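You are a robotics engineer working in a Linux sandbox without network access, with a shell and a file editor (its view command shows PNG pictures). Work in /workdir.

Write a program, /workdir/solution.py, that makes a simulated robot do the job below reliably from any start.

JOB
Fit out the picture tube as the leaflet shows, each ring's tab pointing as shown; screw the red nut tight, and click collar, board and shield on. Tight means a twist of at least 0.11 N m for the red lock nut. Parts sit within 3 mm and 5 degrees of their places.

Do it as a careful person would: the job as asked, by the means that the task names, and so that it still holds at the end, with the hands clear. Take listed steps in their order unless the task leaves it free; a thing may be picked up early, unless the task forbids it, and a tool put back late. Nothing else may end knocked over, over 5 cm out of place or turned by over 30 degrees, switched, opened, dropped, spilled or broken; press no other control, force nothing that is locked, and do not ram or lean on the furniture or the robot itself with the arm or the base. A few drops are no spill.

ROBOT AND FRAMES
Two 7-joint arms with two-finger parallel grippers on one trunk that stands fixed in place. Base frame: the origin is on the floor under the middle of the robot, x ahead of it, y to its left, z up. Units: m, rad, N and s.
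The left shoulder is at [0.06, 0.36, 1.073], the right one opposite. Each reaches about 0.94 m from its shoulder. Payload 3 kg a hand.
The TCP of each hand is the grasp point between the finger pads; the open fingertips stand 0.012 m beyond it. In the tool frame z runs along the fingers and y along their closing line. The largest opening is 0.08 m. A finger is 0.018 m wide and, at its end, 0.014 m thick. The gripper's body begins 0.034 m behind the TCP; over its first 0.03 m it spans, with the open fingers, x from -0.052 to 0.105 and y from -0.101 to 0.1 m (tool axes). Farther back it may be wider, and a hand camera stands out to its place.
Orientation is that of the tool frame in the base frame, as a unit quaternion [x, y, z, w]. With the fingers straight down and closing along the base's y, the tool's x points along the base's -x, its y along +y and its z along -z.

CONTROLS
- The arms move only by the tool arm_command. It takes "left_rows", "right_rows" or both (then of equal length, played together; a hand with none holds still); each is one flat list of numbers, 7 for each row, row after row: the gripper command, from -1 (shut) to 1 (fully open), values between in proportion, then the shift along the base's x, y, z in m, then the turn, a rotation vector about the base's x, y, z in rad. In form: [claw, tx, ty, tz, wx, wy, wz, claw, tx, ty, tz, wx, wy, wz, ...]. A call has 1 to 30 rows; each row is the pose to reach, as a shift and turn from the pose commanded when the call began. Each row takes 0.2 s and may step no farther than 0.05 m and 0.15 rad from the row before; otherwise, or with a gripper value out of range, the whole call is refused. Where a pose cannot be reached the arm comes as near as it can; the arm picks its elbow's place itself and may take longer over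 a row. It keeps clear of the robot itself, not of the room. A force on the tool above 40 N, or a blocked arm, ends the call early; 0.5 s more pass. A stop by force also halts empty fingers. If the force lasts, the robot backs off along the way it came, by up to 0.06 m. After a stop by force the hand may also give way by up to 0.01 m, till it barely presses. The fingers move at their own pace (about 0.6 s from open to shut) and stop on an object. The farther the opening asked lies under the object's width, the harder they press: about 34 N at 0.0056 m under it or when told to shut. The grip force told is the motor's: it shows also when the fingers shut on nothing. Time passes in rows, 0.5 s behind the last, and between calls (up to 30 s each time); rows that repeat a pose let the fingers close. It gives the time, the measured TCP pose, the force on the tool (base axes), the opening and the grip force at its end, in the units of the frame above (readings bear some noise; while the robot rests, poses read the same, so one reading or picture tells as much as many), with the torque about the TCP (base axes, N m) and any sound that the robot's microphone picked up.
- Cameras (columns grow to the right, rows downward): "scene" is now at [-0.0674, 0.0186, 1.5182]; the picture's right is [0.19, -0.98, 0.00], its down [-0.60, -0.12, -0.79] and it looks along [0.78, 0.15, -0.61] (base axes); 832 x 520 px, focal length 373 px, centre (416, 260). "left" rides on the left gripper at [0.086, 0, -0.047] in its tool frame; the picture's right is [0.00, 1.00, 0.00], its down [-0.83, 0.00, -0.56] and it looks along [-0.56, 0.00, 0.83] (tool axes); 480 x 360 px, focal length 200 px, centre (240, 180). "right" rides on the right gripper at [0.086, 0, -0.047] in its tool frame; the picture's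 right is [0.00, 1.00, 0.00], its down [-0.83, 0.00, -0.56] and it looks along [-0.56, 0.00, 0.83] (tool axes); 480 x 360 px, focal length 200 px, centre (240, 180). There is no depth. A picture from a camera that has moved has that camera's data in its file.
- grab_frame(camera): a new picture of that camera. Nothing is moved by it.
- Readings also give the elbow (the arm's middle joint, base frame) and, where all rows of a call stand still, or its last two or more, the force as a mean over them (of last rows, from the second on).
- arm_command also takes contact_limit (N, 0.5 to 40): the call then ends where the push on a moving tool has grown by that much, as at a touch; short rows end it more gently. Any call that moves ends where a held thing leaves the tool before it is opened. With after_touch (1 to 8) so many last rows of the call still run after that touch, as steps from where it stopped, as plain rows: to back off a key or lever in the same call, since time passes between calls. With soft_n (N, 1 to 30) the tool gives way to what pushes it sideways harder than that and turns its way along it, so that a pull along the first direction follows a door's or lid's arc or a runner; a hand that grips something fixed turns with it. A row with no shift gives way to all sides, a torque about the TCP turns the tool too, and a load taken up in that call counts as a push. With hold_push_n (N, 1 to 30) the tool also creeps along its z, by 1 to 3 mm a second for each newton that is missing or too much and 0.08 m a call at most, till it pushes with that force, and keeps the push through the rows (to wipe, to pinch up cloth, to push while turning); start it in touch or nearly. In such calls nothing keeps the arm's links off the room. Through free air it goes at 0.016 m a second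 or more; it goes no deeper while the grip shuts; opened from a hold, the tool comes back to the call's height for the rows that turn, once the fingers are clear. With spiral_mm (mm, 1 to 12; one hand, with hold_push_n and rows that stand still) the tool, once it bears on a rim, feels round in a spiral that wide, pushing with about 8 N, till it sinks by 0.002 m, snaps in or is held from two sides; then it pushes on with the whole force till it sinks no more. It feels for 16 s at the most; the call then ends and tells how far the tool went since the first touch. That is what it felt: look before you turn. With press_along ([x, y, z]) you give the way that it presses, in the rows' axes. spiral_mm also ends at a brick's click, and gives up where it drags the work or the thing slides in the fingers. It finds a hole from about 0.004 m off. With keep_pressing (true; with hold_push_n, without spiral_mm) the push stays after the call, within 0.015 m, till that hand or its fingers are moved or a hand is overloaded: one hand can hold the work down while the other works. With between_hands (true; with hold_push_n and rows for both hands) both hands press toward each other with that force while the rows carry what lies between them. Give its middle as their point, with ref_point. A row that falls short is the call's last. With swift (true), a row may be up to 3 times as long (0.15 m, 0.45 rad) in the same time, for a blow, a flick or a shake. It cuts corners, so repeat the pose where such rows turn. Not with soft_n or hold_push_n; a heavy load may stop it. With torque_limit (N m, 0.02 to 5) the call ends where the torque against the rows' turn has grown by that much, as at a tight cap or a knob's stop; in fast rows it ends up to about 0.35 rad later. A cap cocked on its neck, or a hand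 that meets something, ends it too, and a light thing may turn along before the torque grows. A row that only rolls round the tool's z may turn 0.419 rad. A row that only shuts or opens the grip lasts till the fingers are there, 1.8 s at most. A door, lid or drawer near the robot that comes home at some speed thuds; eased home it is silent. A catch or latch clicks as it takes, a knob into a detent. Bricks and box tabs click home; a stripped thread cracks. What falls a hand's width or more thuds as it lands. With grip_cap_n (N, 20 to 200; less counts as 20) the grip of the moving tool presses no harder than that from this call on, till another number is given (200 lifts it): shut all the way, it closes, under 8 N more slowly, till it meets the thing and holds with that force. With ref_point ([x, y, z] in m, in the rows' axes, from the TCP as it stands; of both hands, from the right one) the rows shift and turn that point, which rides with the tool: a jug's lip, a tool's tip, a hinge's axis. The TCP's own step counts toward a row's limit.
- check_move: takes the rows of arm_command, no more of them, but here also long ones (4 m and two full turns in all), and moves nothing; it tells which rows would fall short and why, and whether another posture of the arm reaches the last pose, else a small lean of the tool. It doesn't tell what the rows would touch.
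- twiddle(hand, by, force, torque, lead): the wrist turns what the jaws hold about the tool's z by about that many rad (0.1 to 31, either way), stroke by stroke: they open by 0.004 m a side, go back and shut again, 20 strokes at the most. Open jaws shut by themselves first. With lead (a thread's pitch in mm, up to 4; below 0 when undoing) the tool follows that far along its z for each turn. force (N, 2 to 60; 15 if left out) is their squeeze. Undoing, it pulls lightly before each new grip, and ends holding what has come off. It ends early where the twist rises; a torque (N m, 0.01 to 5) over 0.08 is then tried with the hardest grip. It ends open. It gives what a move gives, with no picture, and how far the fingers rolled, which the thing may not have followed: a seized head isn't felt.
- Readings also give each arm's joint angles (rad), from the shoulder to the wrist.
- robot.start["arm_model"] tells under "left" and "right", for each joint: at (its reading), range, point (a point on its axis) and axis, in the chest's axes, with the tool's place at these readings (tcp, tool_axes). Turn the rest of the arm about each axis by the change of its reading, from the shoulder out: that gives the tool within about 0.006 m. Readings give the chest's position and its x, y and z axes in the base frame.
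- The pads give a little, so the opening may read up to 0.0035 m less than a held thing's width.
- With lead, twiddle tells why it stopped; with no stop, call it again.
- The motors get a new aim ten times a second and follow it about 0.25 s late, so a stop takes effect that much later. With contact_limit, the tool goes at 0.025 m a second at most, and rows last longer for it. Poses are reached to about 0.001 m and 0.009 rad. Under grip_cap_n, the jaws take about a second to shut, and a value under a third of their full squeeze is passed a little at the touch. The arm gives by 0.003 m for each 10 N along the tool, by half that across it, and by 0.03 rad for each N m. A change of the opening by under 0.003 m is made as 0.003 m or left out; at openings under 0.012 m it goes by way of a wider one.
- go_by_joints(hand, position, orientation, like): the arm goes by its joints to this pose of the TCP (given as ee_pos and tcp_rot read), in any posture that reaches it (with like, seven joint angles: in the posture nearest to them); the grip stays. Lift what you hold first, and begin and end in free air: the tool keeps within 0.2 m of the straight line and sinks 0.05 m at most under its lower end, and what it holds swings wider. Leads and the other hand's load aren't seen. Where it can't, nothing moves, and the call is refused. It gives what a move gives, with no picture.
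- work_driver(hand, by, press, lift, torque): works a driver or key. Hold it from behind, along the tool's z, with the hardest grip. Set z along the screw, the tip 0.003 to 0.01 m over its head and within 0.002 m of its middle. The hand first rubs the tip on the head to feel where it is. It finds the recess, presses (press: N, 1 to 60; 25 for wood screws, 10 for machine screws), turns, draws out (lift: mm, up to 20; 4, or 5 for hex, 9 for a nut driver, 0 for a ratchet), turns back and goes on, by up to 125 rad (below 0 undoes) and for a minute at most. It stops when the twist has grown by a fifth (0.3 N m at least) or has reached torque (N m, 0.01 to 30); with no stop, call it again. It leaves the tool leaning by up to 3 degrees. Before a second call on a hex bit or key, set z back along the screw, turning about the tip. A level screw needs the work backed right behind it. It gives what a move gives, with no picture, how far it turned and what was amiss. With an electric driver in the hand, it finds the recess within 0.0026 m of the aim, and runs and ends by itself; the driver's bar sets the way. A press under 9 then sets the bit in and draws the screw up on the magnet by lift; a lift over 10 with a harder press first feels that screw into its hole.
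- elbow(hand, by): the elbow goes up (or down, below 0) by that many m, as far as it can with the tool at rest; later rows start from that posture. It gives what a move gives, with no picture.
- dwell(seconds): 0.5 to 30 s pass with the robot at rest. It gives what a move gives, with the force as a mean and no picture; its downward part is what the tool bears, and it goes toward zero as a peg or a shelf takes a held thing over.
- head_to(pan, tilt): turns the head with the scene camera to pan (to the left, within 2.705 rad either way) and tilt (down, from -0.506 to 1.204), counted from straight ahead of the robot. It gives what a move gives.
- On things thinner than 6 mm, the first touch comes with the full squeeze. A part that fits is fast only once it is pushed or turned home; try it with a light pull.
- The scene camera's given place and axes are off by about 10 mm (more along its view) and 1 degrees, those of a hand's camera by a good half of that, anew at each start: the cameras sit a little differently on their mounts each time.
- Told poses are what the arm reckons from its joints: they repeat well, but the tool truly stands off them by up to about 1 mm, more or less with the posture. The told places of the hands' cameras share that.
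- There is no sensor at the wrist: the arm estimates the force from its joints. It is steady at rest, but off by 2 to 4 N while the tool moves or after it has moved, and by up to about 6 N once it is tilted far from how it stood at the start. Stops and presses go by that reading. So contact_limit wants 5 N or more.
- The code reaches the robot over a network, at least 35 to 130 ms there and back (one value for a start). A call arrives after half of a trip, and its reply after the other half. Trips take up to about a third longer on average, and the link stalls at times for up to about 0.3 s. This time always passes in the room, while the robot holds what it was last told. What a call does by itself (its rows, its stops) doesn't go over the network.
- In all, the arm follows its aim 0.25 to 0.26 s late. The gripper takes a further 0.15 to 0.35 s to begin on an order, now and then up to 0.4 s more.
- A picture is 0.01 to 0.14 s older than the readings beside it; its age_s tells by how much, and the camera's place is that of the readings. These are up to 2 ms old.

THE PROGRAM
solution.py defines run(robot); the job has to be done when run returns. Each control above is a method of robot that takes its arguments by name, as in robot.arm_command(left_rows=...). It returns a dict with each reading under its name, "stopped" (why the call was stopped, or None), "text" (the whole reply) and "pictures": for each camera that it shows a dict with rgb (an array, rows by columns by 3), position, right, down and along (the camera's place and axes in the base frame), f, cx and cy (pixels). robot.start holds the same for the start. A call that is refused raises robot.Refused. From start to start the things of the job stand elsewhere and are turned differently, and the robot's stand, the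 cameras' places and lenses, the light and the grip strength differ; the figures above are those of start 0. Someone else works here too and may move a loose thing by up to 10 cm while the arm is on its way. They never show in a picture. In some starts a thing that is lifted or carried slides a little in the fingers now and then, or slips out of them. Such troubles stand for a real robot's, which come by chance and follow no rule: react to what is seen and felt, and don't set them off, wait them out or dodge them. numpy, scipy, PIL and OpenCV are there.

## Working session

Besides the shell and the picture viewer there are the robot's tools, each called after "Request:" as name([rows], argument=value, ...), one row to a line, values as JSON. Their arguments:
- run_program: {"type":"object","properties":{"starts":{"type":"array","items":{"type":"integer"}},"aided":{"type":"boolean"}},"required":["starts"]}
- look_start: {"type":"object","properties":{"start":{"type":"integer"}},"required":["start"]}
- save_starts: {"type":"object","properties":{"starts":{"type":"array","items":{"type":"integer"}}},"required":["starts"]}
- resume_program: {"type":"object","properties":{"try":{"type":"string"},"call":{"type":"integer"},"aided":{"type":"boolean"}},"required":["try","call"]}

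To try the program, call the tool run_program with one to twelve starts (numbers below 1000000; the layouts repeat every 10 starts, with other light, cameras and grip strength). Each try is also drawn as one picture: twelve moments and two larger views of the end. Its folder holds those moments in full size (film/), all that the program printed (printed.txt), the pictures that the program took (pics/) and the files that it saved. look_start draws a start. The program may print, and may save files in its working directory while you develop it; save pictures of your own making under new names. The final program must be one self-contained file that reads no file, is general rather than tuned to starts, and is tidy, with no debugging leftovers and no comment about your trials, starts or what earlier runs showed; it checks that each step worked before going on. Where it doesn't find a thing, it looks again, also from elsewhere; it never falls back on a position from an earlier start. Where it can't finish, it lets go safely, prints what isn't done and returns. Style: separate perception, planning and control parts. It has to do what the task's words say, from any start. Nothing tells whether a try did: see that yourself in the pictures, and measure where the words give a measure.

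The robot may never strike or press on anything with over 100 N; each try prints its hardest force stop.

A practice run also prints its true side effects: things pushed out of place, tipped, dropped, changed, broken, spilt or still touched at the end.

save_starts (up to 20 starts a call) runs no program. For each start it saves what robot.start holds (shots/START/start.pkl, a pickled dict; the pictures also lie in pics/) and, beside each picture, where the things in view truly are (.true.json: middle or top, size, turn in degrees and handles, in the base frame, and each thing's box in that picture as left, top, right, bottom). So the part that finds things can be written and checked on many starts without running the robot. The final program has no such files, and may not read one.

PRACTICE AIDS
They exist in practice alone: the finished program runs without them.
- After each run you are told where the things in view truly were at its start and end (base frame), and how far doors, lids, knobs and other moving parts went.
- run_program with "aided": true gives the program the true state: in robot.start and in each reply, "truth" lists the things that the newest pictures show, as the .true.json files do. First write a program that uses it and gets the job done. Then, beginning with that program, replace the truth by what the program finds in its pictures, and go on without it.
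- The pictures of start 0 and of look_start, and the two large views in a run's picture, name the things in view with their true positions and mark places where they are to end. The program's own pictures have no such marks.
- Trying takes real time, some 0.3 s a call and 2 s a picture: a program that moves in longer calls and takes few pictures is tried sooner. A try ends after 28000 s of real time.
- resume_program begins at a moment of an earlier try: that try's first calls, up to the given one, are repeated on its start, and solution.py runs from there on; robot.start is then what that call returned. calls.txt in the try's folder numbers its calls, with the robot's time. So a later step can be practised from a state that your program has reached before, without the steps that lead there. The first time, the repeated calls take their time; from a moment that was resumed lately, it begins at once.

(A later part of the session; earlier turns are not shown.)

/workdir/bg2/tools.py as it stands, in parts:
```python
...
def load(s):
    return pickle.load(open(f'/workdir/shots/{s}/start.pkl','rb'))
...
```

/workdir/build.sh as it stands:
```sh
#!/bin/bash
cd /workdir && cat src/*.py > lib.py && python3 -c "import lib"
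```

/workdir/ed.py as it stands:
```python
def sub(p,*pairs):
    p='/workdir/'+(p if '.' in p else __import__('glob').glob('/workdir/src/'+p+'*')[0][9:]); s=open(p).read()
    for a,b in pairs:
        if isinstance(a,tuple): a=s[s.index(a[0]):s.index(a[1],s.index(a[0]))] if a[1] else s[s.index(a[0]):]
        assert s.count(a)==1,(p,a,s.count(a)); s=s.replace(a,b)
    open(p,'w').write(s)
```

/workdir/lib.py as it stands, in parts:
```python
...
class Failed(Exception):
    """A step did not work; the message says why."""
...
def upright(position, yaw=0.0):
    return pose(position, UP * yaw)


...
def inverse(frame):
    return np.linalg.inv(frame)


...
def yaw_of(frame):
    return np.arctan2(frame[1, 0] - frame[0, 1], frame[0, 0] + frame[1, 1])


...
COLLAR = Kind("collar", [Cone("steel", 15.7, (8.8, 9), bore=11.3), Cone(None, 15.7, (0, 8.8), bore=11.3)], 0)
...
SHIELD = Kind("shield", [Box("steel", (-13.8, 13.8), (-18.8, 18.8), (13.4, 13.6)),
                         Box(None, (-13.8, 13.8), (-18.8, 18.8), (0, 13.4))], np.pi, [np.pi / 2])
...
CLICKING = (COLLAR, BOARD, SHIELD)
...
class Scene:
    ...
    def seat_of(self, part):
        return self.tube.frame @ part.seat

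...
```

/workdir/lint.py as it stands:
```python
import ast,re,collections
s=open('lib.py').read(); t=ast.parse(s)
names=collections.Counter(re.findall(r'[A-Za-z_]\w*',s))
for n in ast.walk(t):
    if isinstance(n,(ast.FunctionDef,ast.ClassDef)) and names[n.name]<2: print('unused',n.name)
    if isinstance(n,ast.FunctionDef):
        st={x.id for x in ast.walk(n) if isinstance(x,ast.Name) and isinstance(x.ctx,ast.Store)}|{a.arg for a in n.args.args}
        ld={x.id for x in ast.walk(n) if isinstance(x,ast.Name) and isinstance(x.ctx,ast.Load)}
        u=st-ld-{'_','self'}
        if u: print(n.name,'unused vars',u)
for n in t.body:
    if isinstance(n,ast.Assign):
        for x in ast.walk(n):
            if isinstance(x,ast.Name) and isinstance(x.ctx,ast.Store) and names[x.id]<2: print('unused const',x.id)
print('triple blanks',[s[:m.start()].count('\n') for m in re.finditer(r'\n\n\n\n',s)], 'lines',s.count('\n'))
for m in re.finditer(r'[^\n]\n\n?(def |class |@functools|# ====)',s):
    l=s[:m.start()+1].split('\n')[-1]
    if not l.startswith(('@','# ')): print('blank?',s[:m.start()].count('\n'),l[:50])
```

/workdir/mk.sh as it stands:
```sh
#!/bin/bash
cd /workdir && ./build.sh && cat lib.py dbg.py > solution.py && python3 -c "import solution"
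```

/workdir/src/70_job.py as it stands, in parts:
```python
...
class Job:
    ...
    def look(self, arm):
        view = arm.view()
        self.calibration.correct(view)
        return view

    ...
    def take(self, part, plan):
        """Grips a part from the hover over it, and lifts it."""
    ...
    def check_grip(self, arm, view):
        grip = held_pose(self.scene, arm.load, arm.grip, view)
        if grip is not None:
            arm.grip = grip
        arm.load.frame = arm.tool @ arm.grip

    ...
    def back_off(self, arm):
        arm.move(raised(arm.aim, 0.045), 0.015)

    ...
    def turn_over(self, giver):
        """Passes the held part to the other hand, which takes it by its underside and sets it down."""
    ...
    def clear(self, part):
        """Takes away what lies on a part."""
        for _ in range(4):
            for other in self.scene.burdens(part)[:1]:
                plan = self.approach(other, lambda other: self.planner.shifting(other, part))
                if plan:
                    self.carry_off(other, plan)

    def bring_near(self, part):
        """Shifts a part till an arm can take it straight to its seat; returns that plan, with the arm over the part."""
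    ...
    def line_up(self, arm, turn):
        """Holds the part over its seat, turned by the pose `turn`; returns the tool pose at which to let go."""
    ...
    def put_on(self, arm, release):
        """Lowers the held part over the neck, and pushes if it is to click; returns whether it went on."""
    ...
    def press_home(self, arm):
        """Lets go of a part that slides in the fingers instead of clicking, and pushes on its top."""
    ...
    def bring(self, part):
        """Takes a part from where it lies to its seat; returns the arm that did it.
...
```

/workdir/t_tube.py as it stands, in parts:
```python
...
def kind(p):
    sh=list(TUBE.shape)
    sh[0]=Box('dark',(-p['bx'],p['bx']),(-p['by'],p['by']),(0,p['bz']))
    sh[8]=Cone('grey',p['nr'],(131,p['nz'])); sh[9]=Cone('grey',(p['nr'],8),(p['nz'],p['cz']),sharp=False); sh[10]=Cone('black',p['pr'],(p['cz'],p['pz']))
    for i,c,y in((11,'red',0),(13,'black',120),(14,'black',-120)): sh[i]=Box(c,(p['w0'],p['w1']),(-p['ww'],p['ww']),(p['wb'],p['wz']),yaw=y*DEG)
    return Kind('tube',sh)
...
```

```bash
cd /workdir; echo "shield held looks: $(grep -h 'held_pose.* shield' runs/03[3-6]*/log.txt | wc -l) none: $(grep -h 'held_pose.* shield.*NONE' runs/03[3-6]*/log.txt | wc -l)"; cat > /tmp/e1.py <<'E'
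from ed import sub
sub('70', (('''    def bring(self, part):''','''    def turn_tab'''),'''    def bring(self, part):
        """Takes a part from where it lies to its seat; returns the arm that did it.

        After a fall, a shield whose holes do not show or a collar that does not click is turned over.
        """
        self.clear(part)
        plan = self.bring_near(part)
        arm, turn = plan.arm, upright((0, 0, 0), yaw_of(inverse(self.scene.seat_of(part)) @ plan.goal))
        upturned = not self.take(part, plan) and part.kind is SHIELD and part.turnovers
        for _ in range(3):
            if upturned:
                self.turn_over(arm)
                return self.bring(part)
            down = self.put_on(arm, self.line_up(arm, turn))
            upturned = not self.link.fast and part.kind is COLLAR and part.turnovers
            if down and not upturned:
                if part.kind in CLICKING and not self.link.fast:
                    self.press_home(arm)
                else:
                    self.let_go(arm)
                return arm
            self.back_off(arm)
        raise Failed(f"the {part.kind.name} does not go on")

'''),
('''        """Grips a part from the hover over it, and lifts it."""''','''        """Grips a part from the hover over it and lifts it; returns whether it then shows as it should."""'''),
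('''        part.misses = []
        self.check_grip(arm, self.look(arm))
''','''        part.misses = []
        return self.check_grip(arm, self.look(arm))
'''),
('''    def check_grip(self, arm, view):
''','''    def check_grip(self, arm, view):
        """Measures how the held part sits in the fingers; returns whether the view showed that."""
'''),
('''        arm.load.frame = arm.tool @ arm.grip

    def let_go''','''        arm.load.frame = arm.tool @ arm.grip
        return grip is not None

    def let_go'''))
E
python3 - < /tmp/e1.py; ./build.sh; python3 lint.py; grep -n "def bring(" -A30 src/70_job.py | head -40;  grep -v "TOUCH" runs/046_start6/log.txt | cut -c1-200 | sed -n 100,125p
```

```text
shield held looks: 67 none: 6
edges unused vars {'eye'}
triple blanks [] lines 2856
415:    def bring(self, part):
416-        """Takes a part from where it lies to its seat; returns the arm that did it.
417-
418-        After a fall, a shield whose holes do not show or a collar that does not click is turned over.
419-        """
420-        self.clear(part)
421-        plan = self.bring_near(part)
422-        arm, turn = plan.arm, upright((0, 0, 0), yaw_of(inverse(self.scene.seat_of(part)) @ plan.goal))
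423-        upturned = not self.take(part, plan) and part.kind is SHIELD and part.turnovers
424-        for _ in range(3):
425-            if upturned:
426-                self.turn_over(arm)
427-                return self.bring(part)
428-            down = self.put_on(arm, self.line_up(arm, turn))
429-            upturned = not self.link.fast and part.kind is COLLAR and part.turnovers
430-            if down and not upturned:
431-                if part.kind in CLICKING and not self.link.fast:
432-                    self.press_home(arm)
433-                else:
434-                    self.let_go(arm)
435-                return arm
436-            self.back_off(arm)
437-        raise Failed(f"the {part.kind.name} does not go on")
438-
439-    def turn_tab(self, ring):
440-        """Sweeps the tab of a ring on the sleeve to its place, step by step; returns the arm that did it."""
441-        seat = self.scene.seat_of(ring)
442-        off = wrap(yaw_of(ring.frame) - yaw_of(seat))
443-        for left in np.linspace(off, 0, int(abs(off) / (22 * DEG)) + 2)[1:]:
444-            arm, tool = self.planner.pinch(ring, seat @ upright((0, 0, 0), left))
445-            arm.opening = PINCH_OPENING
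1245 c283   fitted_pose v40 shield [657.9, 149.5, 1083.4] y4 t0 ERR [-0.1 -0.5 -0.8] yaw -1 tilt 180 off[ 0.5 -0.7  3.7 -0.4 -0.3 -0.9] | 0.59/0.83 0.60/0.81 0.61/0.80 0.52/0.47
1245 c283   track_tube v40 [651.5, 149.7, 860.0] y-175 t0 ERR [-0.3 -0.4 -0. ] yaw 0 tilt 0 | 0.70/0.79
1250 c285   fitted_pose v41 shield [657.8, 149.6, 1083.8] y5 t1 ERR [-0.3 -0.3 -0.4] yaw -0 tilt 180 off[-0.1 -0.5  4.2 -0.2 -0.8 -0.7] | 0.62/0.86 0.65/0.84 0.65/0.84 0.65/0.80
1250 c285   track_tube v41 [651.5, 149.7, 860.0] y-175 t0 ERR [-0.3 -0.4  0. ] yaw 0 tilt 0 | 0.69/0.79
1250 c285  APPROACH shield
1257 c289   confirm v43 shield [657.8, 149.6, 1083.8] y5 t1 ERR [-0.3 -0.3 -0.4] yaw -0 tilt 180 LOST | 0.09/0.18 0.15/0.23
1257 c289   FIND shield
1257 c290    fitted_pose v44 shield [656.9, 149.6, 1084.6] y5 t1 ERR [-1.2 -0.4  0.4] yaw 0 tilt 180 off[-1.  -0.5  4.9  0.2 -0.6 -0.3] | 0.32/0.82 0.36/0.81 0.31/0.54 0.13/0.15
1257 c290    track_tube v44 [651.1, 149.8, 860.0] y-175 t0 ERR [-0.7 -0.3  0. ] yaw 0 tilt 0 | 0.68/0.74
1262 c292    fitted_pose v45 shield [658.7, 149.4, 1082.9] y5 t1 ERR [ 0.6 -0.6 -1.3] yaw 0 tilt 180 off[ 1.3 -0.8  3.2  0.2 -1.1 -0.4] | 0.43/0.72 0.39/0.72 0.42/0.74 0.06/0.19
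1262 c292    track_tube v45 [651.4, 149.7, 860.0] y-175 t0 ERR [-0.4 -0.3  0. ] yaw 0 tilt 0 | 0.68/0.77
1267 c294    fitted_pose v46 shield [658.6, 149.7, 1083.3] y5 t1 ERR [ 0.4 -0.3 -0.9] yaw 0 tilt 180 off[ 0.8 -0.5  3.6  0.2 -1.3 -0.5] | 0.48/0.81 0.50/0.81 0.50/0.82 0.50/0.82
1267 c294    track_tube v46 [651.4, 149.7, 860.0] y-175 t0 ERR [-0.4 -0.3  0. ] yaw 0 tilt 0 | 0.68/0.77
1274 c298   confirm v48 shield [658.6, 149.7, 1083.3] y5 t1 ERR [ 0.4 -0.3 -0.9] yaw 0 tilt 180 LOST | 0.06/0.18 0.13/0.28
1274 c298   FIND shield
1274 c299    fitted_pose v49 shield [657.4, 149.6, 1084.4] y6 t0 ERR [-0.6 -0.4  0.2] yaw 1 tilt 180 off[-0.4 -0.5  4.7  0.  -0.3  0.6] | 0.31/0.81 0.31/0.78 0.31/0.79 0.15/0.19
1274 c299    track_tube v49 [651.5, 149.8, 860.0] y-175 t0 ERR [-0.3 -0.3  0. ] yaw 0 tilt 0 | 0.66/0.74
1278 c301    fitted_pose v50 shield [658.1, 149.5, 1083.8] y5 t1 ERR [ 0.1 -0.4 -0.4] yaw 0 tilt 180 off[ 0.2 -0.7  4.1 -0.4 -0.5 -0. ] | 0.43/0.83 0.41/0.82 0.43/0.61 0.02/0.19
1278 c301    track_tube v50 [651.6, 149.5, 860.0] y-175 t0 ERR [-0.2 -0.5  0. ] yaw 0 tilt 0 | 0.68/0.79
1283 c303    fitted_pose v51 shield [658.1, 149.6, 1083.8] y5 t1 ERR [ 0.  -0.3 -0.4] yaw 0 tilt 180 off[ 0.1 -0.3  4.1 -0.1 -0.7  0. ] | 0.51/0.84 0.49/0.84 0.49/0.84 0.06/0.15
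1283 c303    track_tube v51 [651.5, 149.6, 860.0] y-175 t0 ERR [-0.3 -0.4  0. ] yaw 0 tilt 0 | 0.68/0.78
1290 c307   confirm v53 shield [658.1, 149.6, 1083.8] y5 t1 ERR [ 0.  -0.3 -0.4] yaw 0 tilt 180 LOST | 0.12/0.17 0.08/0.24
1290 c307   FIND shield
1290 c308    fitted_pose v54 shield [657.2, 149.7, 1084.4] y5 t0 ERR [-0.8 -0.3  0.2] yaw 0 tilt 180 off[-0.7 -0.3  4.7  0.1 -0.4 -0.2] | 0.41/0.79 0.32/0.25 0.34/0.79 0.17/0.20
1290 c308    track_tube v54 [651.2, 149.9, 860.0] y-174 t0 ERR [-0.5 -0.2  0. ] yaw 1 tilt 0 | 0.68/0.74
1294 c310    fitted_pose v55 shield [658.4, 149.5, 1083.3] y5 t1 ERR [ 0.3 -0.5 -0.9] yaw -0 tilt 180 off[ 0.7 -0.8  3.6  0.2 -0.7 -0.6] | 0.43/0.76 0.40/0.76 0.40/0.79 0.05/0.19
```

```bash
cd /workdir; grep -H 'held_pose.* shield.*NONE' runs/03[3-6]*/log.txt | cut -c1-200; grep -n "ATTEMPT shield" -A40 runs/034_start79/log.txt | grep -v TOUCH | cut -c1-190 | head -50
```

```text
runs/033_start66/log.txt: 842 c389   held_pose v101 shield [570.8, -142.3, 911.6] y104 t14 dNONE | 0.16/0.67 0.19/0.68
runs/033_start66/log.txt: 848 c391   held_pose v102 shield [656.9, 149.0, 1099.1] y6 t0 dNONE | 0.12/0.63 0.16/0.51
runs/035_start83/log.txt: 677 c349   held_pose v88 shield [740.5, -389.3, 906.6] y176 t0 dNONE | 0.04/0.82 -0.23/0.48
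runs/036_start86/log.txt: 684 c344   held_pose v83 shield [568.5, -140.4, 911.9] y105 t15 dNONE | 0.04/0.81 0.29/0.24
runs/036_start93/log.txt: 712 c371   held_pose v94 shield [737.7, -389.7, 906.6] y177 t0 dNONE | -0.09/0.45 0.17/0.45
runs/036_start93/log.txt: 721 c373   held_pose v95 shield [709.0, 45.1, 1099.1] y-175 t0 dNONE | -0.06/0.48 0.32/0.29
232:1186 c476 ATTEMPT shield
233-1186 c476  APPROACH shield
234-1194 c481   confirm v120 shield [579.4, 53.4, 859.5] y-118 t0 | 0.69/0.84 0.70/0.88 0.60/0.85 0.60/0.90
235-1194 c481  TAKE shield left yaw 0 lean 0 cost 1.1 goal [0.728, 0.165, 1.08]
236-1201 c484     l arm_com {'contact_limit': 6} [579.7, 53.7, 875.5] F [1.1, 0.3, -0.3] gap 0.0518 J3 0.148 []
237-1206 c488   held_pose v121 shield [579.1, 52.8, 906.8] y-118 t1 d[ 0.3  0.   0.2  0.1  0.5 -0.3] | 0.58/0.98 0.58/0.98
238-1206 c488  LINE_UP
239-1214 c490   held_pose v122 shield [727.8, 164.5, 1099.9] y178 t1 d[ 0.1  0.1 -0.1  0.1 -0.5  0.1] | 0.49/0.94 0.49/0.94
240-1214 c490   track_tube v122 [721.6, 165.7, 860.1] y178 t0 | 0.53/0.67
241-1217 c491  PUT_ON
244-1223 c494     l arm_com {'hold_push_n': 29} [727.9, 164.8, 1099.2] F [-4.1, 2.7, 28.6] gap 0.0374 J3 0.213 []
245-1224 c495  PRESS_HOME
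248-1237 c503     l arm_com {'hold_push_n': 30} [728.8, 164.1, 1109.3] F [-2.5, 3.0, 29.0] gap 0.0 J3 0.22 []
249-1240 c505  FAILED the shield does not click
250-1240 c505 RECOVER
251-1243 c506    l arm_com {'contact_limit': 15} [728.7, 164.2, 1190.5] F [-0.2, -0.8, 0.2] gap 0.0 J3 0.229 []
252:1243 c506 ATTEMPT shield
253-1243 c506  FIND shield
254-1243 c507   fitted_pose v123 shield [725.6, 163.4, 1086.5] y178 t10 off[-2.4 -1.8  6.7  7.4 -6.   0.2] | 0.76/0.66 0.83/0.91 0.90/0.91 0.87/0.92
255-1243 c507   track_tube v123 [721.4, 166.1, 860.1] y178 t0 | 0.52/0.72
256-1249 c510   fitted_pose v124 shield [723.6, 163.1, 1083.7] y179 t7 off[-4.3 -2.5  3.9  5.2 -5.   1.3] | 0.69/0.58 0.73/0.78 0.78/0.51 0.71/0.79
257-1249 c510   track_tube v124 [721.8, 165.9, 860.1] y178 t0 | 0.59/0.69
258-1255 c512   fitted_pose v125 shield [724.0, 163.2, 1083.9] y179 t9 off[-4.2 -2.2  4.2  6.3 -6.3  1.2] | 0.68/0.50 0.80/0.71 0.81/0.71 0.72/0.70
259-1255 c512   track_tube v125 [721.8, 166.0, 860.1] y178 t0 | 0.62/0.69
260-1255 c512  APPROACH shield
261-1266 c517   confirm v127 shield [724.3, 163.0, 1083.7] y179 t9 | 0.24/0.50 0.36/0.88 0.25/0.60 0.37/0.85
262-1266 c517  TAKE shield left yaw 0 lean 0 cost 1.1 goal [0.728, 0.165, 1.08]
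263-1273 c520     l arm_com {'contact_limit': 6} [722.1, 161.2, 1101.4] F [0.3, 0.3, -0.9] gap 0.0518 J3 0.232 []
264-1278 c524   held_pose v128 shield [724.5, 162.9, 1129.9] y179 t9 d[ 0.7 -0.   0.3  0.1  0.7 -0.3] | 0.58/0.91 0.58/0.92
265-1278 c524  LINE_UP
266-1280 c526   held_pose v129 shield [727.2, 165.0, 1099.9] y178 t0 d[ 0.1  0.  -0.1 -0.1  0.1 -0.1] | 0.50/0.96 0.50/0.95
267-1280 c526   track_tube v129 [721.3, 165.9, 860.1] y178 t0 | 0.54/0.65
268-1285 c529  PUT_ON
271-1291 c532     l arm_com {'hold_push_n': 29} [728.1, 166.0, 1094.3] F [0.3, -0.1, 25.6] gap 0.0374 J3 0.26 ['heard: snap']
```

```bash
cd /workdir; cp -r src src_bak_ctx11; ./mk.sh; tail -3 solution.py
```

```text
    try: _run(robot)
    except Exception: print(_tb.format_exc()[-900:])
    print('cpu %.0f views %d elbow %.3f x%d loose %s' % (_time.process_time() - t0, _D.n, _D.elb, getattr(_D, 'elbows', 0), [p.kind.name for p in _D.job.scene.loose] if _D.job.scene else None))
```

Request:
run_program(starts=[92,95,96,98,99,100,101,103])

```text
start 92: the program ran to its end; ended at 810 s after 412 calls; force stops 0; side effects: none; picture: runs/047_start92/film.png
truly, at the start (base frame, m): picture tube middle [0.729, 0.155, 0.968], turned -86.0 degrees; blue degaussing coil middle [0.71, 0.397, 0.865], turned -22.0 degrees; deflection yoke middle [0.636, 0.464, 0.905], turned -71.0 degrees; purple magnet ring middle [0.707, -0.04, 0.878], turned -100.0 degrees; white spacer middle [0.782, -0.052, 0.878], turned -100.0 degrees; green magnet ring middle [0.696, -0.105, 0.878], turned -100.0 degrees; white spacer middle [0.77, -0.118, 0.878], turned -100.0 degrees; yellow magnet ring middle [0.685, -0.171, 0.878], turned -100.0 degrees; white spacer middle [0.759, -0.184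, 0.878], turned -100.0 degrees; red lock nut middle [0.748, -0.25, 0.88], turned -10.0 degrees; steel neck collar middle [0.681, -0.238, 0.88], turned -10.0 degrees; brown neck board middle [0.893, 0.208, 0.871], turned -165.0 degrees; tin shield middle [0.595, 0.114, 0.867], turned 161.0 degrees; ring board middle [0.711, -0.142, 0.869], turned -100.0 degrees; small spray bottle trigger middle [0.72, 0.619, 1.04], turned to -0.0 degrees (shut 0.0, open 20.0); leaflet middle [0.936, -0.075, 0.993], turned -90.0 degrees
truly, at the end (base frame, m): picture tube middle [0.729, 0.155, 0.968], turned -86.0 degrees; blue degaussing coil middle [0.729, 0.156, 0.887], turned -86.0 degrees; deflection yoke middle [0.728, 0.155, 0.999], turned -85.0 degrees; purple magnet ring middle [0.728, 0.163, 1.006], turned -172.0 degrees; white spacer middle [0.729, 0.155, 1.027], turned -116.0 degrees; green magnet ring middle [0.722, 0.154, 1.015], turned -85.0 degrees; yellow magnet ring middle [0.729, 0.148, 1.023], turned 5.0 degrees; red lock nut middle [0.729, 0.155, 1.034], turned -23.0 degrees; steel neck collar middle [0.729, 0.155, 1.045], turned -6.0 degrees; brown neck board middle [0.729, 0.155, 1.076], turned -86.0 degrees; tin shield middle [0.735, 0.155, 1.087], turned 94.0 degrees
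truly, parts that move: small spray bottle trigger turns from 0 (shut) to 20 (open) degrees: -0 at the start, -0 to -0 on the way, -0 at the end; right door of the cupboard turns from 0 (shut) to 110 (open) degrees: 0 at the start, 0 to 0 on the way, 0 at the end
cpu 131 views 100 elbow -0.379 x6 loose []

start 95: the program ran to its end; ended at 745 s after 367 calls; force stops 0; side effects: none; picture: runs/047_start95/film.png
truly, at the start (base frame, m): picture tube middle [0.694, 0.132, 0.968], turned -6.0 degrees; blue degaussing coil middle [0.688, 0.391, 0.865], turned 174.0 degrees; deflection yoke middle [0.67, 0.398, 0.898], turned -23.0 degrees; purple magnet ring middle [0.692, -0.038, 0.878], turned -88.0 degrees; white spacer middle [0.767, -0.036, 0.878], turned -88.0 degrees; green magnet ring middle [0.694, -0.105, 0.878], turned -88.0 degrees; white spacer middle [0.769, -0.103, 0.878], turned -88.0 degrees; yellow magnet ring middle [0.696, -0.172, 0.878], turned -88.0 degrees; white spacer middle [0.771, -0.169, 0.878], turned -88.0 degrees; red lock nut middle [0.774, -0.236, 0.88], turned 2.0 degrees; steel neck collar middle [0.706, -0.238, 0.88], turned 2.0 degrees; brown neck board middle [0.853, 0.464, 0.871], turned 1.0 degrees; tin shield middle [0.621, -0.217, 0.874], turned 171.0 degrees; ring board middle [0.715, -0.138, 0.869], turned -88.0 degrees
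truly, at the end (base frame, m): picture tube middle [0.694, 0.132, 0.968], turned -6.0 degrees; blue degaussing coil middle [0.694, 0.132, 0.887], turned 174.0 degrees; deflection yoke middle [0.693, 0.131, 0.999], turned -5.0 degrees; purple magnet ring middle [0.686, 0.133, 1.006], turned -94.0 degrees; white spacer middle [0.693, 0.132, 1.027], turned -98.0 degrees; green magnet ring middle [0.692, 0.125, 1.015], turned -6.0 degrees; yellow magnet ring middle [0.701, 0.131, 1.023], turned 84.0 degrees; red lock nut middle [0.693, 0.132, 1.034], turned -12.0 degrees; steel neck collar middle [0.694, 0.132, 1.045], turned -15.0 degrees; brown neck board middle [0.694, 0.132, 1.076], turned -6.0 degrees; tin shield middle [0.695, 0.138, 1.087], turned -5.0 degrees
truly, parts that move: small spray bottle trigger turns from 0 (shut) to 20 (open) degrees: -0 at the start, -0 to -0 on the way, -0 at the end
134 attempt: the coil is not in its place
734 press_home: the right arm did not get through (it fell short)
cpu 94 views 82 elbow -0.408 x10 loose []

start 96: the program ran to its end; ended at 768 s after 376 calls; force stops 0; side effects: none; picture: runs/047_start96/film.png
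truly, at the start (base frame, m): picture tube middle [0.652, 0.15, 0.968], turned -85.0 degrees; blue degaussing coil middle [0.667, 0.397, 0.865], turned -177.0 degrees; deflection yoke middle [0.65, 0.467, 0.905], turned -4.0 degrees; purple magnet ring middle [0.648, -0.038, 0.878], turned -88.0 degrees; white spacer middle [0.723, -0.035, 0.878], turned -88.0 degrees; green magnet ring middle [0.65, -0.104, 0.878], turned -88.0 degrees; white spacer middle [0.725, -0.102, 0.878], turned -88.0 degrees; yellow magnet ring middle [0.652, -0.171, 0.878], turned -88.0 degrees; white spacer middle [0.728, -0.168, 0.878], turned -88.0 degrees; red lock nut middle [0.73, -0.235, 0.88], turned 2.0 degrees; steel neck collar middle [0.662, -0.237, 0.88], turned 2.0 degrees; brown neck board middle [0.856, 0.479, 0.879], turned -51.0 degrees; tin shield middle [0.568, -0.141, 0.872], turned 14.0 degrees; ring board middle [0.671, -0.137, 0.869], turned -88.0 degrees; yoke rest middle [0.86, 0.335, 0.87], turned -90.0 degrees
truly, at the end (base frame, m): picture tube middle [0.651, 0.15, 0.968], turned -85.0 degrees; blue degaussing coil middle [0.652, 0.151, 0.887], turned -84.0 degrees; deflection yoke middle [0.65, 0.15, 0.999], turned -83.0 degrees; purple magnet ring middle [0.65, 0.157, 1.006], turned -173.0 degrees; green magnet ring middle [0.644, 0.149, 1.015], turned -84.0 degrees; yellow magnet ring middle [0.652, 0.143, 1.023], turned 4.0 degrees; red lock nut middle [0.651, 0.15, 1.034], turned -20.0 degrees; steel neck collar middle [0.651, 0.15, 1.045], turned -13.0 degrees; brown neck board middle [0.651, 0.15, 1.076], turned -85.0 degrees; tin shield middle [0.657, 0.151, 1.087], turned -85.0 degrees
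truly, parts that move: small spray bottle trigger turns from 0 (shut) to 20 (open) degrees: -0 at the start, -0 to -0 on the way, -0 at the end
166 attempt: the coil is not in its place
cpu 98 views 87 elbow -0.404 x8 loose []

start 98: the program ran to its end; ended at 912 s after 458 calls; force stops 0; side effects: none; picture: runs/047_start98/film.png
truly, at the start (base frame, m): picture tube middle [0.672, 0.147, 0.968], turned 84.0 degrees; blue degaussing coil middle [0.731, 0.473, 0.865], turned 175.0 degrees; deflection yoke middle [0.786, 0.357, 0.901], turned -90.0 degrees; purple magnet ring middle [0.68, -0.033, 0.878], turned -91.0 degrees; white spacer middle [0.755, -0.034, 0.878], turned -91.0 degrees; green magnet ring middle [0.679, -0.099, 0.878], turned -91.0 degrees; white spacer middle [0.754, -0.1, 0.878], turned -91.0 degrees; yellow magnet ring middle [0.678, -0.166, 0.878], turned -91.0 degrees; white spacer middle [0.753, -0.167, 0.878], turned -91.0 degrees; red lock nut middle [0.752, -0.234, 0.88], turned -1.0 degrees; steel neck collar middle [0.684, -0.233, 0.88], turned -1.0 degrees; brown neck board middle [0.952, 0.505, 0.871], turned -172.0 degrees; tin shield middle [0.583, -0.018, 0.867], turned 59.0 degrees; ring board middle [0.699, -0.133, 0.869], turned -91.0 degrees; small spray bottle trigger middle [0.72, 0.619, 1.04], turned to -0.0 degrees (shut 0.0, open 20.0)
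truly, at the end (base frame, m): picture tube middle [0.672, 0.147, 0.968], turned 84.0 degrees; blue degaussing coil middle [0.673, 0.147, 0.887], turned 84.0 degrees; deflection yoke middle [0.673, 0.147, 0.999], turned 84.0 degrees; purple magnet ring middle [0.671, 0.14, 1.006], turned -5.0 degrees; white spacer middle [0.673, 0.147, 1.027], turned -96.0 degrees; green magnet ring middle [0.681, 0.146, 1.015], turned 85.0 degrees; yellow magnet ring middle [0.674, 0.154, 1.023], turned 174.0 degrees; red lock nut middle [0.673, 0.147, 1.034], turned -28.0 degrees; steel neck collar middle [0.672, 0.147, 1.045], turned -27.0 degrees; brown neck board middle [0.672, 0.147, 1.076], turned 85.0 degrees; tin shield middle [0.666, 0.147, 1.087], turned 84.0 degrees
truly, parts that move: small spray bottle trigger turns from 0 (shut) to 20 (open) degrees: -0 at the start, -0 to -0 on the way, -0 at the end; right door of the cupboard turns from 0 (shut) to 110 (open) degrees: 0 at the start, 0 to 0 on the way, 0 at the end
156 attempt: the coil is not in its place
470 go: the yellow ring slipped out of the fingers
540 attempt: the yellow ring is not in its place
806 go: the shield slipped out of the fingers
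cpu 126 views 108 elbow -0.389 x13 loose []

start 99: the program ran to its end; ended at 778 s after 396 calls; force stops 0; side effects: none; picture: runs/047_start99/film.png
truly, at the start (base frame, m): picture tube middle [0.723, 0.166, 0.968], turned -92.0 degrees; blue degaussing coil middle [0.669, 0.41, 0.865], turned -88.0 degrees; deflection yoke middle [0.933, 0.203, 0.898], turned 167.0 degrees; purple magnet ring middle [0.667, -0.026, 0.878], turned -90.0 degrees; white spacer middle [0.743, -0.026, 0.878], turned -90.0 degrees; green magnet ring middle [0.667, -0.093, 0.878], turned -90.0 degrees; white spacer middle [0.743, -0.093, 0.878], turned -90.0 degrees; yellow magnet ring middle [0.667, -0.16, 0.878], turned -90.0 degrees; white spacer middle [0.743, -0.16, 0.878], turned -90.0 degrees; red lock nut middle [0.743, -0.226, 0.88], turned 0.0 degrees; steel neck collar middle [0.675, -0.226, 0.88], turned 0.0 degrees; brown neck board middle [0.805, 0.503, 0.871], turned 93.0 degrees; tin shield middle [0.579, 0.053, 0.867], turned -27.0 degrees; ring board middle [0.688, -0.126, 0.869], turned -90.0 degrees; small spray bottle trigger middle [0.72, 0.619, 1.04], turned to -0.0 degrees (shut 0.0, open 20.0); leaflet middle [0.936, -0.075, 0.993], turned -90.0 degrees
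truly, at the end (base frame, m): picture tube middle [0.723, 0.166, 0.968], turned -92.0 degrees; blue degaussing coil middle [0.723, 0.165, 0.887], turned -93.0 degrees; deflection yoke middle [0.722, 0.166, 0.999], turned -91.0 degrees; purple magnet ring middle [0.723, 0.174, 1.006], turned 179.0 degrees; white spacer middle [0.723, 0.166, 1.027], turned -94.0 degrees; green magnet ring middle [0.715, 0.166, 1.015], turned -94.0 degrees; yellow magnet ring middle [0.722, 0.158, 1.023], turned -5.0 degrees; red lock nut middle [0.722, 0.166, 1.034], turned -79.0 degrees; steel neck collar middle [0.723, 0.166, 1.045], turned -2.0 degrees; brown neck board middle [0.723, 0.166, 1.076], turned -92.0 degrees; tin shield middle [0.729, 0.165, 1.087], turned -93.0 degrees
truly, parts that move: small spray bottle trigger turns from 0 (shut) to 20 (open) degrees: -0 at the start, -0 to -0 on the way, -0 at the end; right door of the cupboard turns from 0 (shut) to 110 (open) degrees: 0 at the start, 0 to 0 on the way, 0 at the end
128 attempt: the coil is not in its place
711 attempt: the shield does not click
cpu 111 views 92 elbow -0.370 x7 loose []

start 100: the program ran to its end; ended at 850 s after 438 calls; force stops 0; side effects: none; picture: runs/047_start100/film.png
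truly, at the start (base frame, m): picture tube middle [0.695, 0.164, 0.968], turned -76.0 degrees; blue degaussing coil middle [0.703, 0.435, 0.865], turned 9.0 degrees; deflection yoke middle [0.669, 0.47, 0.903], turned -132.0 degrees; purple magnet ring middle [0.685, -0.018, 0.878], turned -90.0 degrees; white spacer middle [0.76, -0.018, 0.878], turned -90.0 degrees; green magnet ring middle [0.684, -0.085, 0.878], turned -90.0 degrees; white spacer middle [0.76, -0.085, 0.878], turned -90.0 degrees; yellow magnet ring middle [0.684, -0.151, 0.878], turned -90.0 degrees; white spacer middle [0.759, -0.152, 0.878], turned -90.0 degrees; red lock nut middle [0.759, -0.219, 0.88], turned 0.0 degrees; steel neck collar middle [0.691, -0.218, 0.88], turned 0.0 degrees; brown neck board middle [0.962, 0.206, 0.871], turned 37.0 degrees; tin shield middle [0.72, -0.285, 0.867], turned 156.0 degrees; small spray bottle trigger middle [0.72, 0.619, 1.04], turned to -0.0 degrees (shut 0.0, open 20.0); ring board middle [0.705, -0.118, 0.869], turned -90.0 degrees; yoke rest middle [0.91, 0.335, 0.87], turned -90.0 degrees
truly, at the end (base frame, m): picture tube middle [0.696, 0.164, 0.968], turned -75.0 degrees; blue degaussing coil middle [0.698, 0.164, 0.887], turned -76.0 degrees; deflection yoke middle [0.695, 0.163, 0.999], turned -75.0 degrees; purple magnet ring middle [0.694, 0.171, 1.006], turned -164.0 degrees; white spacer middle [0.696, 0.163, 1.027], turned -100.0 degrees; green magnet ring middle [0.688, 0.162, 1.015], turned -73.0 degrees; yellow magnet ring middle [0.698, 0.157, 1.023], turned 16.0 degrees; red lock nut middle [0.696, 0.163, 1.034], turned -20.0 degrees; steel neck collar middle [0.696, 0.164, 1.045], turned -6.0 degrees; brown neck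 board middle [0.696, 0.164, 1.076], turned -75.0 degrees; tin shield middle [0.702, 0.165, 1.087], turned 105.0 degrees
truly, parts that move: small spray bottle trigger turns from 0 (shut) to 20 (open) degrees: -0 at the start, -0 to -0 on the way, -0 at the end; right door of the cupboard turns from 0 (shut) to 110 (open) degrees: 0 at the start, 0 to 0 on the way, 0 at the end
cpu 122 views 105 elbow -0.384 x5 loose []

start 101: the program ran to its end; ended at 818 s after 416 calls; force stops 0; side effects: none; picture: runs/047_start101/film.png
truly, at the start (base frame, m): picture tube middle [0.728, 0.195, 0.968], turned -94.0 degrees; blue degaussing coil middle [0.674, 0.44, 0.865], turned 84.0 degrees; deflection yoke middle [0.704, 0.483, 0.898], turned -58.0 degrees; purple magnet ring middle [0.672, 0.016, 0.878], turned -86.0 degrees; white spacer middle [0.747, 0.021, 0.878], turned -86.0 degrees; green magnet ring middle [0.677, -0.051, 0.878], turned -86.0 degrees; white spacer middle [0.752, -0.045, 0.878], turned -86.0 degrees; yellow magnet ring middle [0.681, -0.117, 0.878], turned -86.0 degrees; white spacer middle [0.756, -0.112, 0.878], turned -86.0 degrees; red lock nut middle [0.761, -0.179, 0.88], turned 4.0 degrees; steel neck collar middle [0.693, -0.183, 0.88], turned 4.0 degrees; brown neck board middle [0.827, 0.472, 0.871], turned 143.0 degrees; tin shield middle [0.588, -0.262, 0.867], turned -68.0 degrees; ring board middle [0.699, -0.082, 0.869], turned -86.0 degrees; yoke rest middle [0.91, 0.335, 0.87], turned -90.0 degrees; small spray bottle trigger middle [0.72, 0.619, 1.04], turned to -0.0 degrees (shut 0.0, open 20.0)
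truly, at the end (base frame, m): picture tube middle [0.637, 0.211, 0.968], turned -94.0 degrees; blue degaussing coil middle [0.638, 0.21, 0.887], turned 87.0 degrees; deflection yoke middle [0.637, 0.211, 0.999], turned -92.0 degrees; purple magnet ring middle [0.638, 0.219, 1.006], turned -180.0 degrees; green magnet ring middle [0.63, 0.212, 1.015], turned -92.0 degrees; yellow magnet ring middle [0.637, 0.204, 1.023], turned -2.0 degrees; white spacer middle [0.638, 0.211, 1.027], turned -88.0 degrees; red lock nut middle [0.638, 0.211, 1.034], turned -2.0 degrees; steel neck collar middle [0.637, 0.211, 1.045], turned -1.0 degrees; brown neck board middle [0.637, 0.211, 1.076], turned -94.0 degrees; tin shield middle [0.643, 0.21, 1.087], turned -94.0 degrees
truly, parts that move: small spray bottle trigger turns from 0 (shut) to 20 (open) degrees: -0 at the start, -0 to -0 on the way, -0 at the end; right door of the cupboard turns from 0 (shut) to 110 (open) degrees: 0 at the start, 0 to 0 on the way, 0 at the end
104 line_up: the tube does not show where it stood
143 attempt: the coil is out of reach
212 attempt: the coil is not in its place
cpu 118 views 98 elbow -0.400 x9 loose []

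start 103: the program ran to its end; ended at 1248 s after 664 calls; force stops 1, the hardest at 40 N; side effects: none; picture: runs/047_start103/film.png
truly, at the start (base frame, m): picture tube middle [0.705, 0.044, 0.968], turned -85.0 degrees; blue degaussing coil middle [0.786, 0.298, 0.865], turned 91.0 degrees; deflection yoke middle [0.94, 0.112, 0.902], turned 136.0 degrees; purple magnet ring middle [0.725, -0.12, 0.878], turned -90.0 degrees; white spacer middle [0.8, -0.12, 0.878], turned -90.0 degrees; green magnet ring middle [0.725, -0.187, 0.878], turned -90.0 degrees; white spacer middle [0.8, -0.187, 0.878], turned -90.0 degrees; yellow magnet ring middle [0.725, -0.253, 0.878], turned -90.0 degrees; white spacer middle [0.8, -0.253, 0.878], turned -90.0 degrees; red lock nut middle [0.8, -0.32, 0.88], turned 0.0 degrees; steel neck collar middle [0.732, -0.32, 0.88], turned 0.0 degrees; brown neck board middle [0.946, 0.4, 0.875], turned 87.0 degrees; tin shield middle [0.739, -0.389, 0.867], turned 86.0 degrees; ring board middle [0.745, -0.22, 0.869], turned -90.0 degrees
truly, at the end (base frame, m): picture tube middle [0.705, 0.044, 0.968], turned -85.0 degrees; blue degaussing coil middle [0.704, 0.045, 0.887], turned 95.0 degrees; deflection yoke middle [0.704, 0.044, 0.999], turned -84.0 degrees; purple magnet ring middle [0.704, 0.051, 1.006], turned -177.0 degrees; white spacer middle [0.705, 0.044, 1.027], turned -89.0 degrees; green magnet ring middle [0.697, 0.043, 1.015], turned -85.0 degrees; white spacer middle [0.705, 0.044, 1.01], turned -82.0 degrees; yellow magnet ring middle [0.705, 0.036, 1.023], turned 5.0 degrees; white spacer middle [0.706, 0.044, 1.019], turned -86.0 degrees; red lock nut middle [0.705,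 0.044, 1.034], turned -9.0 degrees; steel neck collar middle [0.705, 0.044, 1.044], turned -76.0 degrees; brown neck board middle [0.815, 0.397, 0.871], turned 103.0 degrees; tin shield middle [0.739, -0.389, 0.867], turned 86.0 degrees
truly, parts that move: small spray bottle trigger turns from 0 (shut) to 20 (open) degrees: -0 at the start, -0 to -0 on the way, -0 at the end; right door of the cupboard turns from 0 (shut) to 110 (open) degrees: 0 at the start, 0 to 0 on the way, 0 at the end
138 attempt: the coil is not in its place
697 go: the collar slipped out of the fingers
946 attempt: the collar does not click
1002 attempt: the collar does not click
1048 attempt: the collar does not click
1094 attempt: the collar does not click
1141 attempt: the collar does not click
1182 attempt: the collar does not click
1237 attempt: the collar does not click
Stopped: the collar does not click. Not fitted: collar, board, shield.
cpu 155 views 131 elbow -0.413 x17 loose ['collar', 'board', 'shield']
```

```bash
cd /workdir; awk '/ATTEMPT collar/{f=1} f' runs/047_start103/log.txt | cut -c1-250 | head -90
```

```text
 671 c320 ATTEMPT collar
 671 c320  APPROACH collar
 682 c326   confirm v83 collar [731.4, -319.7, 876.9] y-0 t0 | 0.90/0.94 0.88/0.94 0.85/0.92 0.85/0.92
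 682 c326  TAKE collar right yaw 75 lean -10 cost 1.3 goal [0.704, 0.045, 1.04]
 689 c331     r arm_com {'contact_limit': 6} [730.6, -321.6, 891.6] F [-0.3, 0.1, 0.0] gap 0.0451 J3 0.12 []
 694 c335   held_pose v84 collar [730.2, -319.1, 924.0] y-0 t0 d[ 0.3 -0.   0.2 -0.1 -0.3  0. ] | 0.50/0.97 0.50/0.98
 694 c335  LINE_UP
 697 c336      r arm_com {} [713.6, -80.9, 1060.6] F [0.6, 0.1, 0.4] gap 0.0 J3 0.225 ['heard: thud', 'stopped in row 9 (right hand): the held thing left the tool']
 697 c336    FAILED the collar slipped out of the fingers
 697 c336 RECOVER
 700 c337    r arm_com {'contact_limit': 15} [713.4, -81.3, 1100.5] F [-0.9, -1.3, -0.5] gap 0.0 J3 0.229 []
 700 c337 ATTEMPT collar
 700 c337  FIND collar
 709 c342   find_things v86 tube [704, 45, 860]; collar [684, -131, 870]; board [816, 397, 860]; shield [738, -389, 860]; ring board [745, -219, 859]; yoke rest [992, 192, 860]; board rest [960, 355, 861] | 0.76/0.88 0.76/0.92 0.17/0.19 0.15/0.21
 709 c342  APPROACH collar
 716 c347   confirm v88 collar [684.6, -131.1, 868.4] y0 t0 | 0.86/0.67 0.86/0.67 0.81/0.76 0.81/0.75
 716 c347  TAKE collar right yaw 60 lean -10 cost 1.0 goal [0.704, 0.045, 1.04]
 723 c350     r arm_com {'contact_limit': 6} [684.3, -132.9, 881.7] F [0.3, 0.1, 0.0] gap 0.0454 J3 -0.056 ['stopped in row 11 (right hand): TOUCH']
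 728 c355   held_pose v89 collar [683.8, -130.9, 916.3] y-0 t0 d[-0.2  0.  -0.4 -0.  -0.5  0. ] | 0.50/0.78 0.50/0.77
 728 c355  LINE_UP
 733 c357   held_pose v90 collar [702.8, 45.3, 1086.6] y5 t0 d[ 0.1 -0.1 -0.1  0.  -0.  -0. ] | 0.50/0.80 0.50/0.79
 733 c357   track_tube v90 [703.8, 45.4, 860.1] y-175 t0 | 0.65/0.70
 736 c360  PUT_ON
 739 c361     r arm_com {'contact_limit': 6} [703.7, 43.5, 1078.2] F [-0.3, 0.1, 0.9] gap 0.0305 J3 0.003 ['stopped in row 9 (right hand): TOUCH']
 740 c362     r arm_com {'contact_limit': 6} [703.9, 43.6, 1077.8] F [-0.1, -0.3, 0.0] gap 0.0302 J3 0.005 ['stopped in row 3 (right hand): TOUCH']
 748 c363     r arm_com {'hold_push_n': 15, 'spiral_mm': 4} [703.5, 43.0, 1054.5] F [-0.3, -0.1, 0.6] gap 0.0305 J3 0.012 ['the right tool went since the first touch: [-0.0003, -0.0001, -0.0007]', 'stopped in row 10 (right hand): it sank and bears ag
 750 c364     r arm_com {'hold_push_n': 29} [703.8, 43.2, 1051.7] F [-4.1, -2.2, 29.6] gap 0.0305 J3 0.016 []
 753 c366  TURN_OVER
 774 c376     l arm_com {'contact_limit': 8} [678.3, -141.2, 1169.7] F [-0.5, -0.7, 0.5] gap 0.0451 J3 0.305 []
 780 c379   SET_DOWN
 802 c384    held_pose v91 collar [700.6, 218.5, 890.4] y-145 t1 d[ 1.4 -0.1  1.   0.2  0.2  0. ] | 0.50/0.85 0.50/0.85
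 806 c386      l arm_com {'contact_limit': 6} [699.7, 214.7, 875.4] F [1.1, 3.0, 0.1] gap 0.0302 J3 0.337 ['stopped in row 9 (left hand): TOUCH']
 810 c389  APPROACH collar
 815 c394   confirm v93 collar [699.6, 215.3, 860.0] y-145 t0 | 0.88/0.90 0.86/0.90 0.88/0.90 0.85/0.90
 815 c394  TAKE collar left yaw 90 lean 0 cost 0.5 goal [0.704, 0.045, 1.04]
 823 c399     l arm_com {'contact_limit': 6} [699.6, 214.4, 872.4] F [0.6, 0.5, 1.0] gap 0.0451 J3 -0.11 ['stopped in row 11 (left hand): TOUCH']
 828 c404   held_pose v94 collar [699.0, 215.5, 907.7] y-145 t1 d[-0.2 -0.  -0.1  0.2 -0.4 -0. ] | 0.50/0.93 0.50/0.93
 828 c404  LINE_UP
 832 c406   held_pose v95 collar [703.0, 45.9, 1086.9] y-135 t0 d[ 0.  -0.   0.1 -0.1  0.5 -0. ] | 0.50/0.83 0.50/0.82
 832 c406   track_tube v95 [704.2, 45.0, 860.1] y-175 t0 | 0.68/0.66
 834 c408  PUT_ON
 838 c409     l arm_com {'contact_limit': 6} [704.6, 44.5, 1056.0] F [1.4, 0.0, -0.2] gap 0.0305 J3 -0.075 ['stopped in row 16 (left hand): TOUCH']
 841 c410     l arm_com {'hold_push_n': 29} [705.0, 44.4, 1050.5] F [-1.0, 3.3, 28.9] gap 0.0305 J3 -0.072 []
 844 c412  TURN_OVER
 869 c423     r arm_com {'contact_limit': 8} [680.2, -18.9, 1170.7] F [0.2, 0.8, 1.0] gap 0.0454 J3 -0.079 []
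 874 c426   SET_DOWN
 889 c431    held_pose v96 collar [678.9, -102.2, 899.3] y105 t0 dNONE | 0.50/0.25 0.50/0.24
 892 c433      r arm_com {'contact_limit': 6} [679.6, -102.8, 886.8] F [-0.7, 0.8, 0.7] gap 0.0302 J3 -0.344 ['stopped in row 7 (right hand): TOUCH']
 894 c434      r arm_com {'contact_limit': 6} [679.6, -102.8, 886.5] F [-0.9, 0.3, 0.7] gap 0.0302 J3 -0.342 ['stopped in row 3 (right hand): TOUCH']
 898 c437  APPROACH collar
 904 c442   confirm v98 collar [679.1, -103.6, 868.8] y105 t0 | 0.82/0.68 0.83/0.70 0.82/0.68 0.79/0.70
 904 c442  TAKE collar right yaw 0 lean -10 cost 1.0 goal [0.704, 0.045, 1.04]
 912 c447     r arm_com {'contact_limit': 6} [680.0, -105.4, 881.8] F [0.4, 0.2, 1.2] gap 0.0451 J3 0.11 ['stopped in row 11 (right hand): TOUCH']
 917 c452   held_pose v99 collar [678.2, -103.0, 916.2] y105 t1 d[ 0.3  0.1  0.1 -0.1 -0.9  0. ] | 0.50/0.67 0.50/0.68
 917 c452  LINE_UP
 921 c454   held_pose v100 collar [702.8, 45.1, 1086.2] y85 t0 d[-0.1 -0.1  0.1 -0.1  0.1  0. ] | 0.50/0.71 0.50/0.73
 921 c454   track_tube v100 [704.0, 45.2, 860.1] y-175 t0 | 0.64/0.71
 924 c457  PUT_ON
 926 c458     r arm_com {'contact_limit': 6} [704.3, 44.1, 1079.5] F [-0.1, -0.1, 0.1] gap 0.0302 J3 0.119 ['stopped in row 8 (right hand): TOUCH']
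 928 c459     r arm_com {'contact_limit': 6} [704.2, 43.8, 1078.0] F [-1.7, -0.1, 0.6] gap 0.0302 J3 0.12 ['stopped in row 3 (right hand): TOUCH']
 931 c460     r arm_com {'hold_push_n': 15, 'spiral_mm': 4} [704.6, 42.6, 1055.3] F [-1.0, 0.6, 0.6] gap 0.0302 J3 0.127 ['the right tool went since the first touch: [0.0001, -0.0012, -0.0224]', 'stopped in row 10 (right hand): it sank and bears agai
 933 c461     r arm_com {'hold_push_n': 29} [705.1, 42.5, 1052.0] F [-0.8, -0.1, 4.2] gap 0.0305 J3 0.131 ['stopped in row 6 (right hand): the force on the tool passed its limit at 40 N (the readings are from after the stop); the commande']
 933 c461  PRESS_HOME
 941 c467     r arm_com {'contact_limit': 6} [705.8, 49.8, 1063.0] F [0.0, -0.1, 0.7] gap 0.0244 J3 0.147 ['stopped in row 6 (right hand): TOUCH']
 944 c468     r arm_com {'hold_push_n': 30} [705.8, 49.8, 1062.5] F [-4.0, -2.3, 29.9] gap 0.0244 J3 0.147 []
 946 c470  FAILED the collar does not click
 946 c470 RECOVER
 949 c471    r arm_com {'contact_limit': 15} [705.8, 49.3, 1143.0] F [-0.9, 0.9, -1.2] gap 0.0244 J3 0.154 []
 949 c471 ATTEMPT collar
 949 c471  FIND collar
 949 c472   fitted_pose v101 collar None off | -0.01/0.68 0.11/0.51 0.15/0.34 0.15/0.38
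 949 c472   track_tube v101 [705.5, 44.2, 860.1] y-175 t0 | 0.47/0.78
 959 c477   fitted_pose v102 collar [705.4, 44.3, 1039.3] y-175 t0 off[ 0.1  0.3 -0.8 -0.2 -0.3 -0. ] | 0.31/0.62 0.32/0.26 0.35/0.27 0.28/0.24
 959 c477   track_tube v102 [704.7, 45.3, 860.1] y-175 t0 | 0.60/0.69
 959 c477  APPROACH collar
 965 c481   confirm v104 collar [705.2, 44.9, 1040.2] y-175 t0 | 0.50/0.75 0.50/0.74 0.50/0.72 0.50/0.72
 965 c481  TAKE collar left yaw 135 lean 0 cost 0.8 goal [0.705, 0.045, 1.04]
 972 c486     l arm_com {'contact_limit': 6} [705.3, 44.3, 1054.9] F [-0.5, 0.2, 0.8] gap 0.0454 J3 0.099 []
 976 c490   held_pose v105 collar [704.8, 44.6, 1087.1] y-175 t1 d[-0.4 -0.   0.3 -0.  -0.4  0. ] | 0.50/0.74 0.50/0.77
 976 c490  LINE_UP
 978 c492   held_pose v106 collar [705.0, 45.6, 1086.2] y-175 t1 d[-0.4  0.   0.1 -0.  -0.6 -0. ] | 0.50/0.74 0.50/0.68
 978 c492   track_tube v106 [704.5, 45.2, 860.1] y-175 t0 | 0.65/0.62
 981 c495  PUT_ON
 985 c496     l arm_com {'contact_limit': 6} [704.8, 44.7, 1054.5] F [0.9, 1.5, 0.7] gap 0.0308 J3 0.099 ['stopped in row 15 (left hand): TOUCH']
 988 c497     l arm_com {'hold_push_n': 29} [704.9, 44.3, 1050.5] F [-0.7, 1.5, 28.1] gap 0.0308 J3 0.103 []
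 989 c498  PRESS_HOME
 997 c504     l arm_com {'contact_limit': 6} [705.2, 43.6, 1061.2] F [-0.8, -0.1, 5.3] gap 0.0246 J3 0.106 []
1000 c505     l arm_com {'hold_push_n': 30} [705.2, 43.6, 1061.1] F [-6.5, 2.3, 30.4] gap 0.0246 J3 0.106 []
1002 c507  FAILED the collar does not click
1002 c507 RECOVER
```

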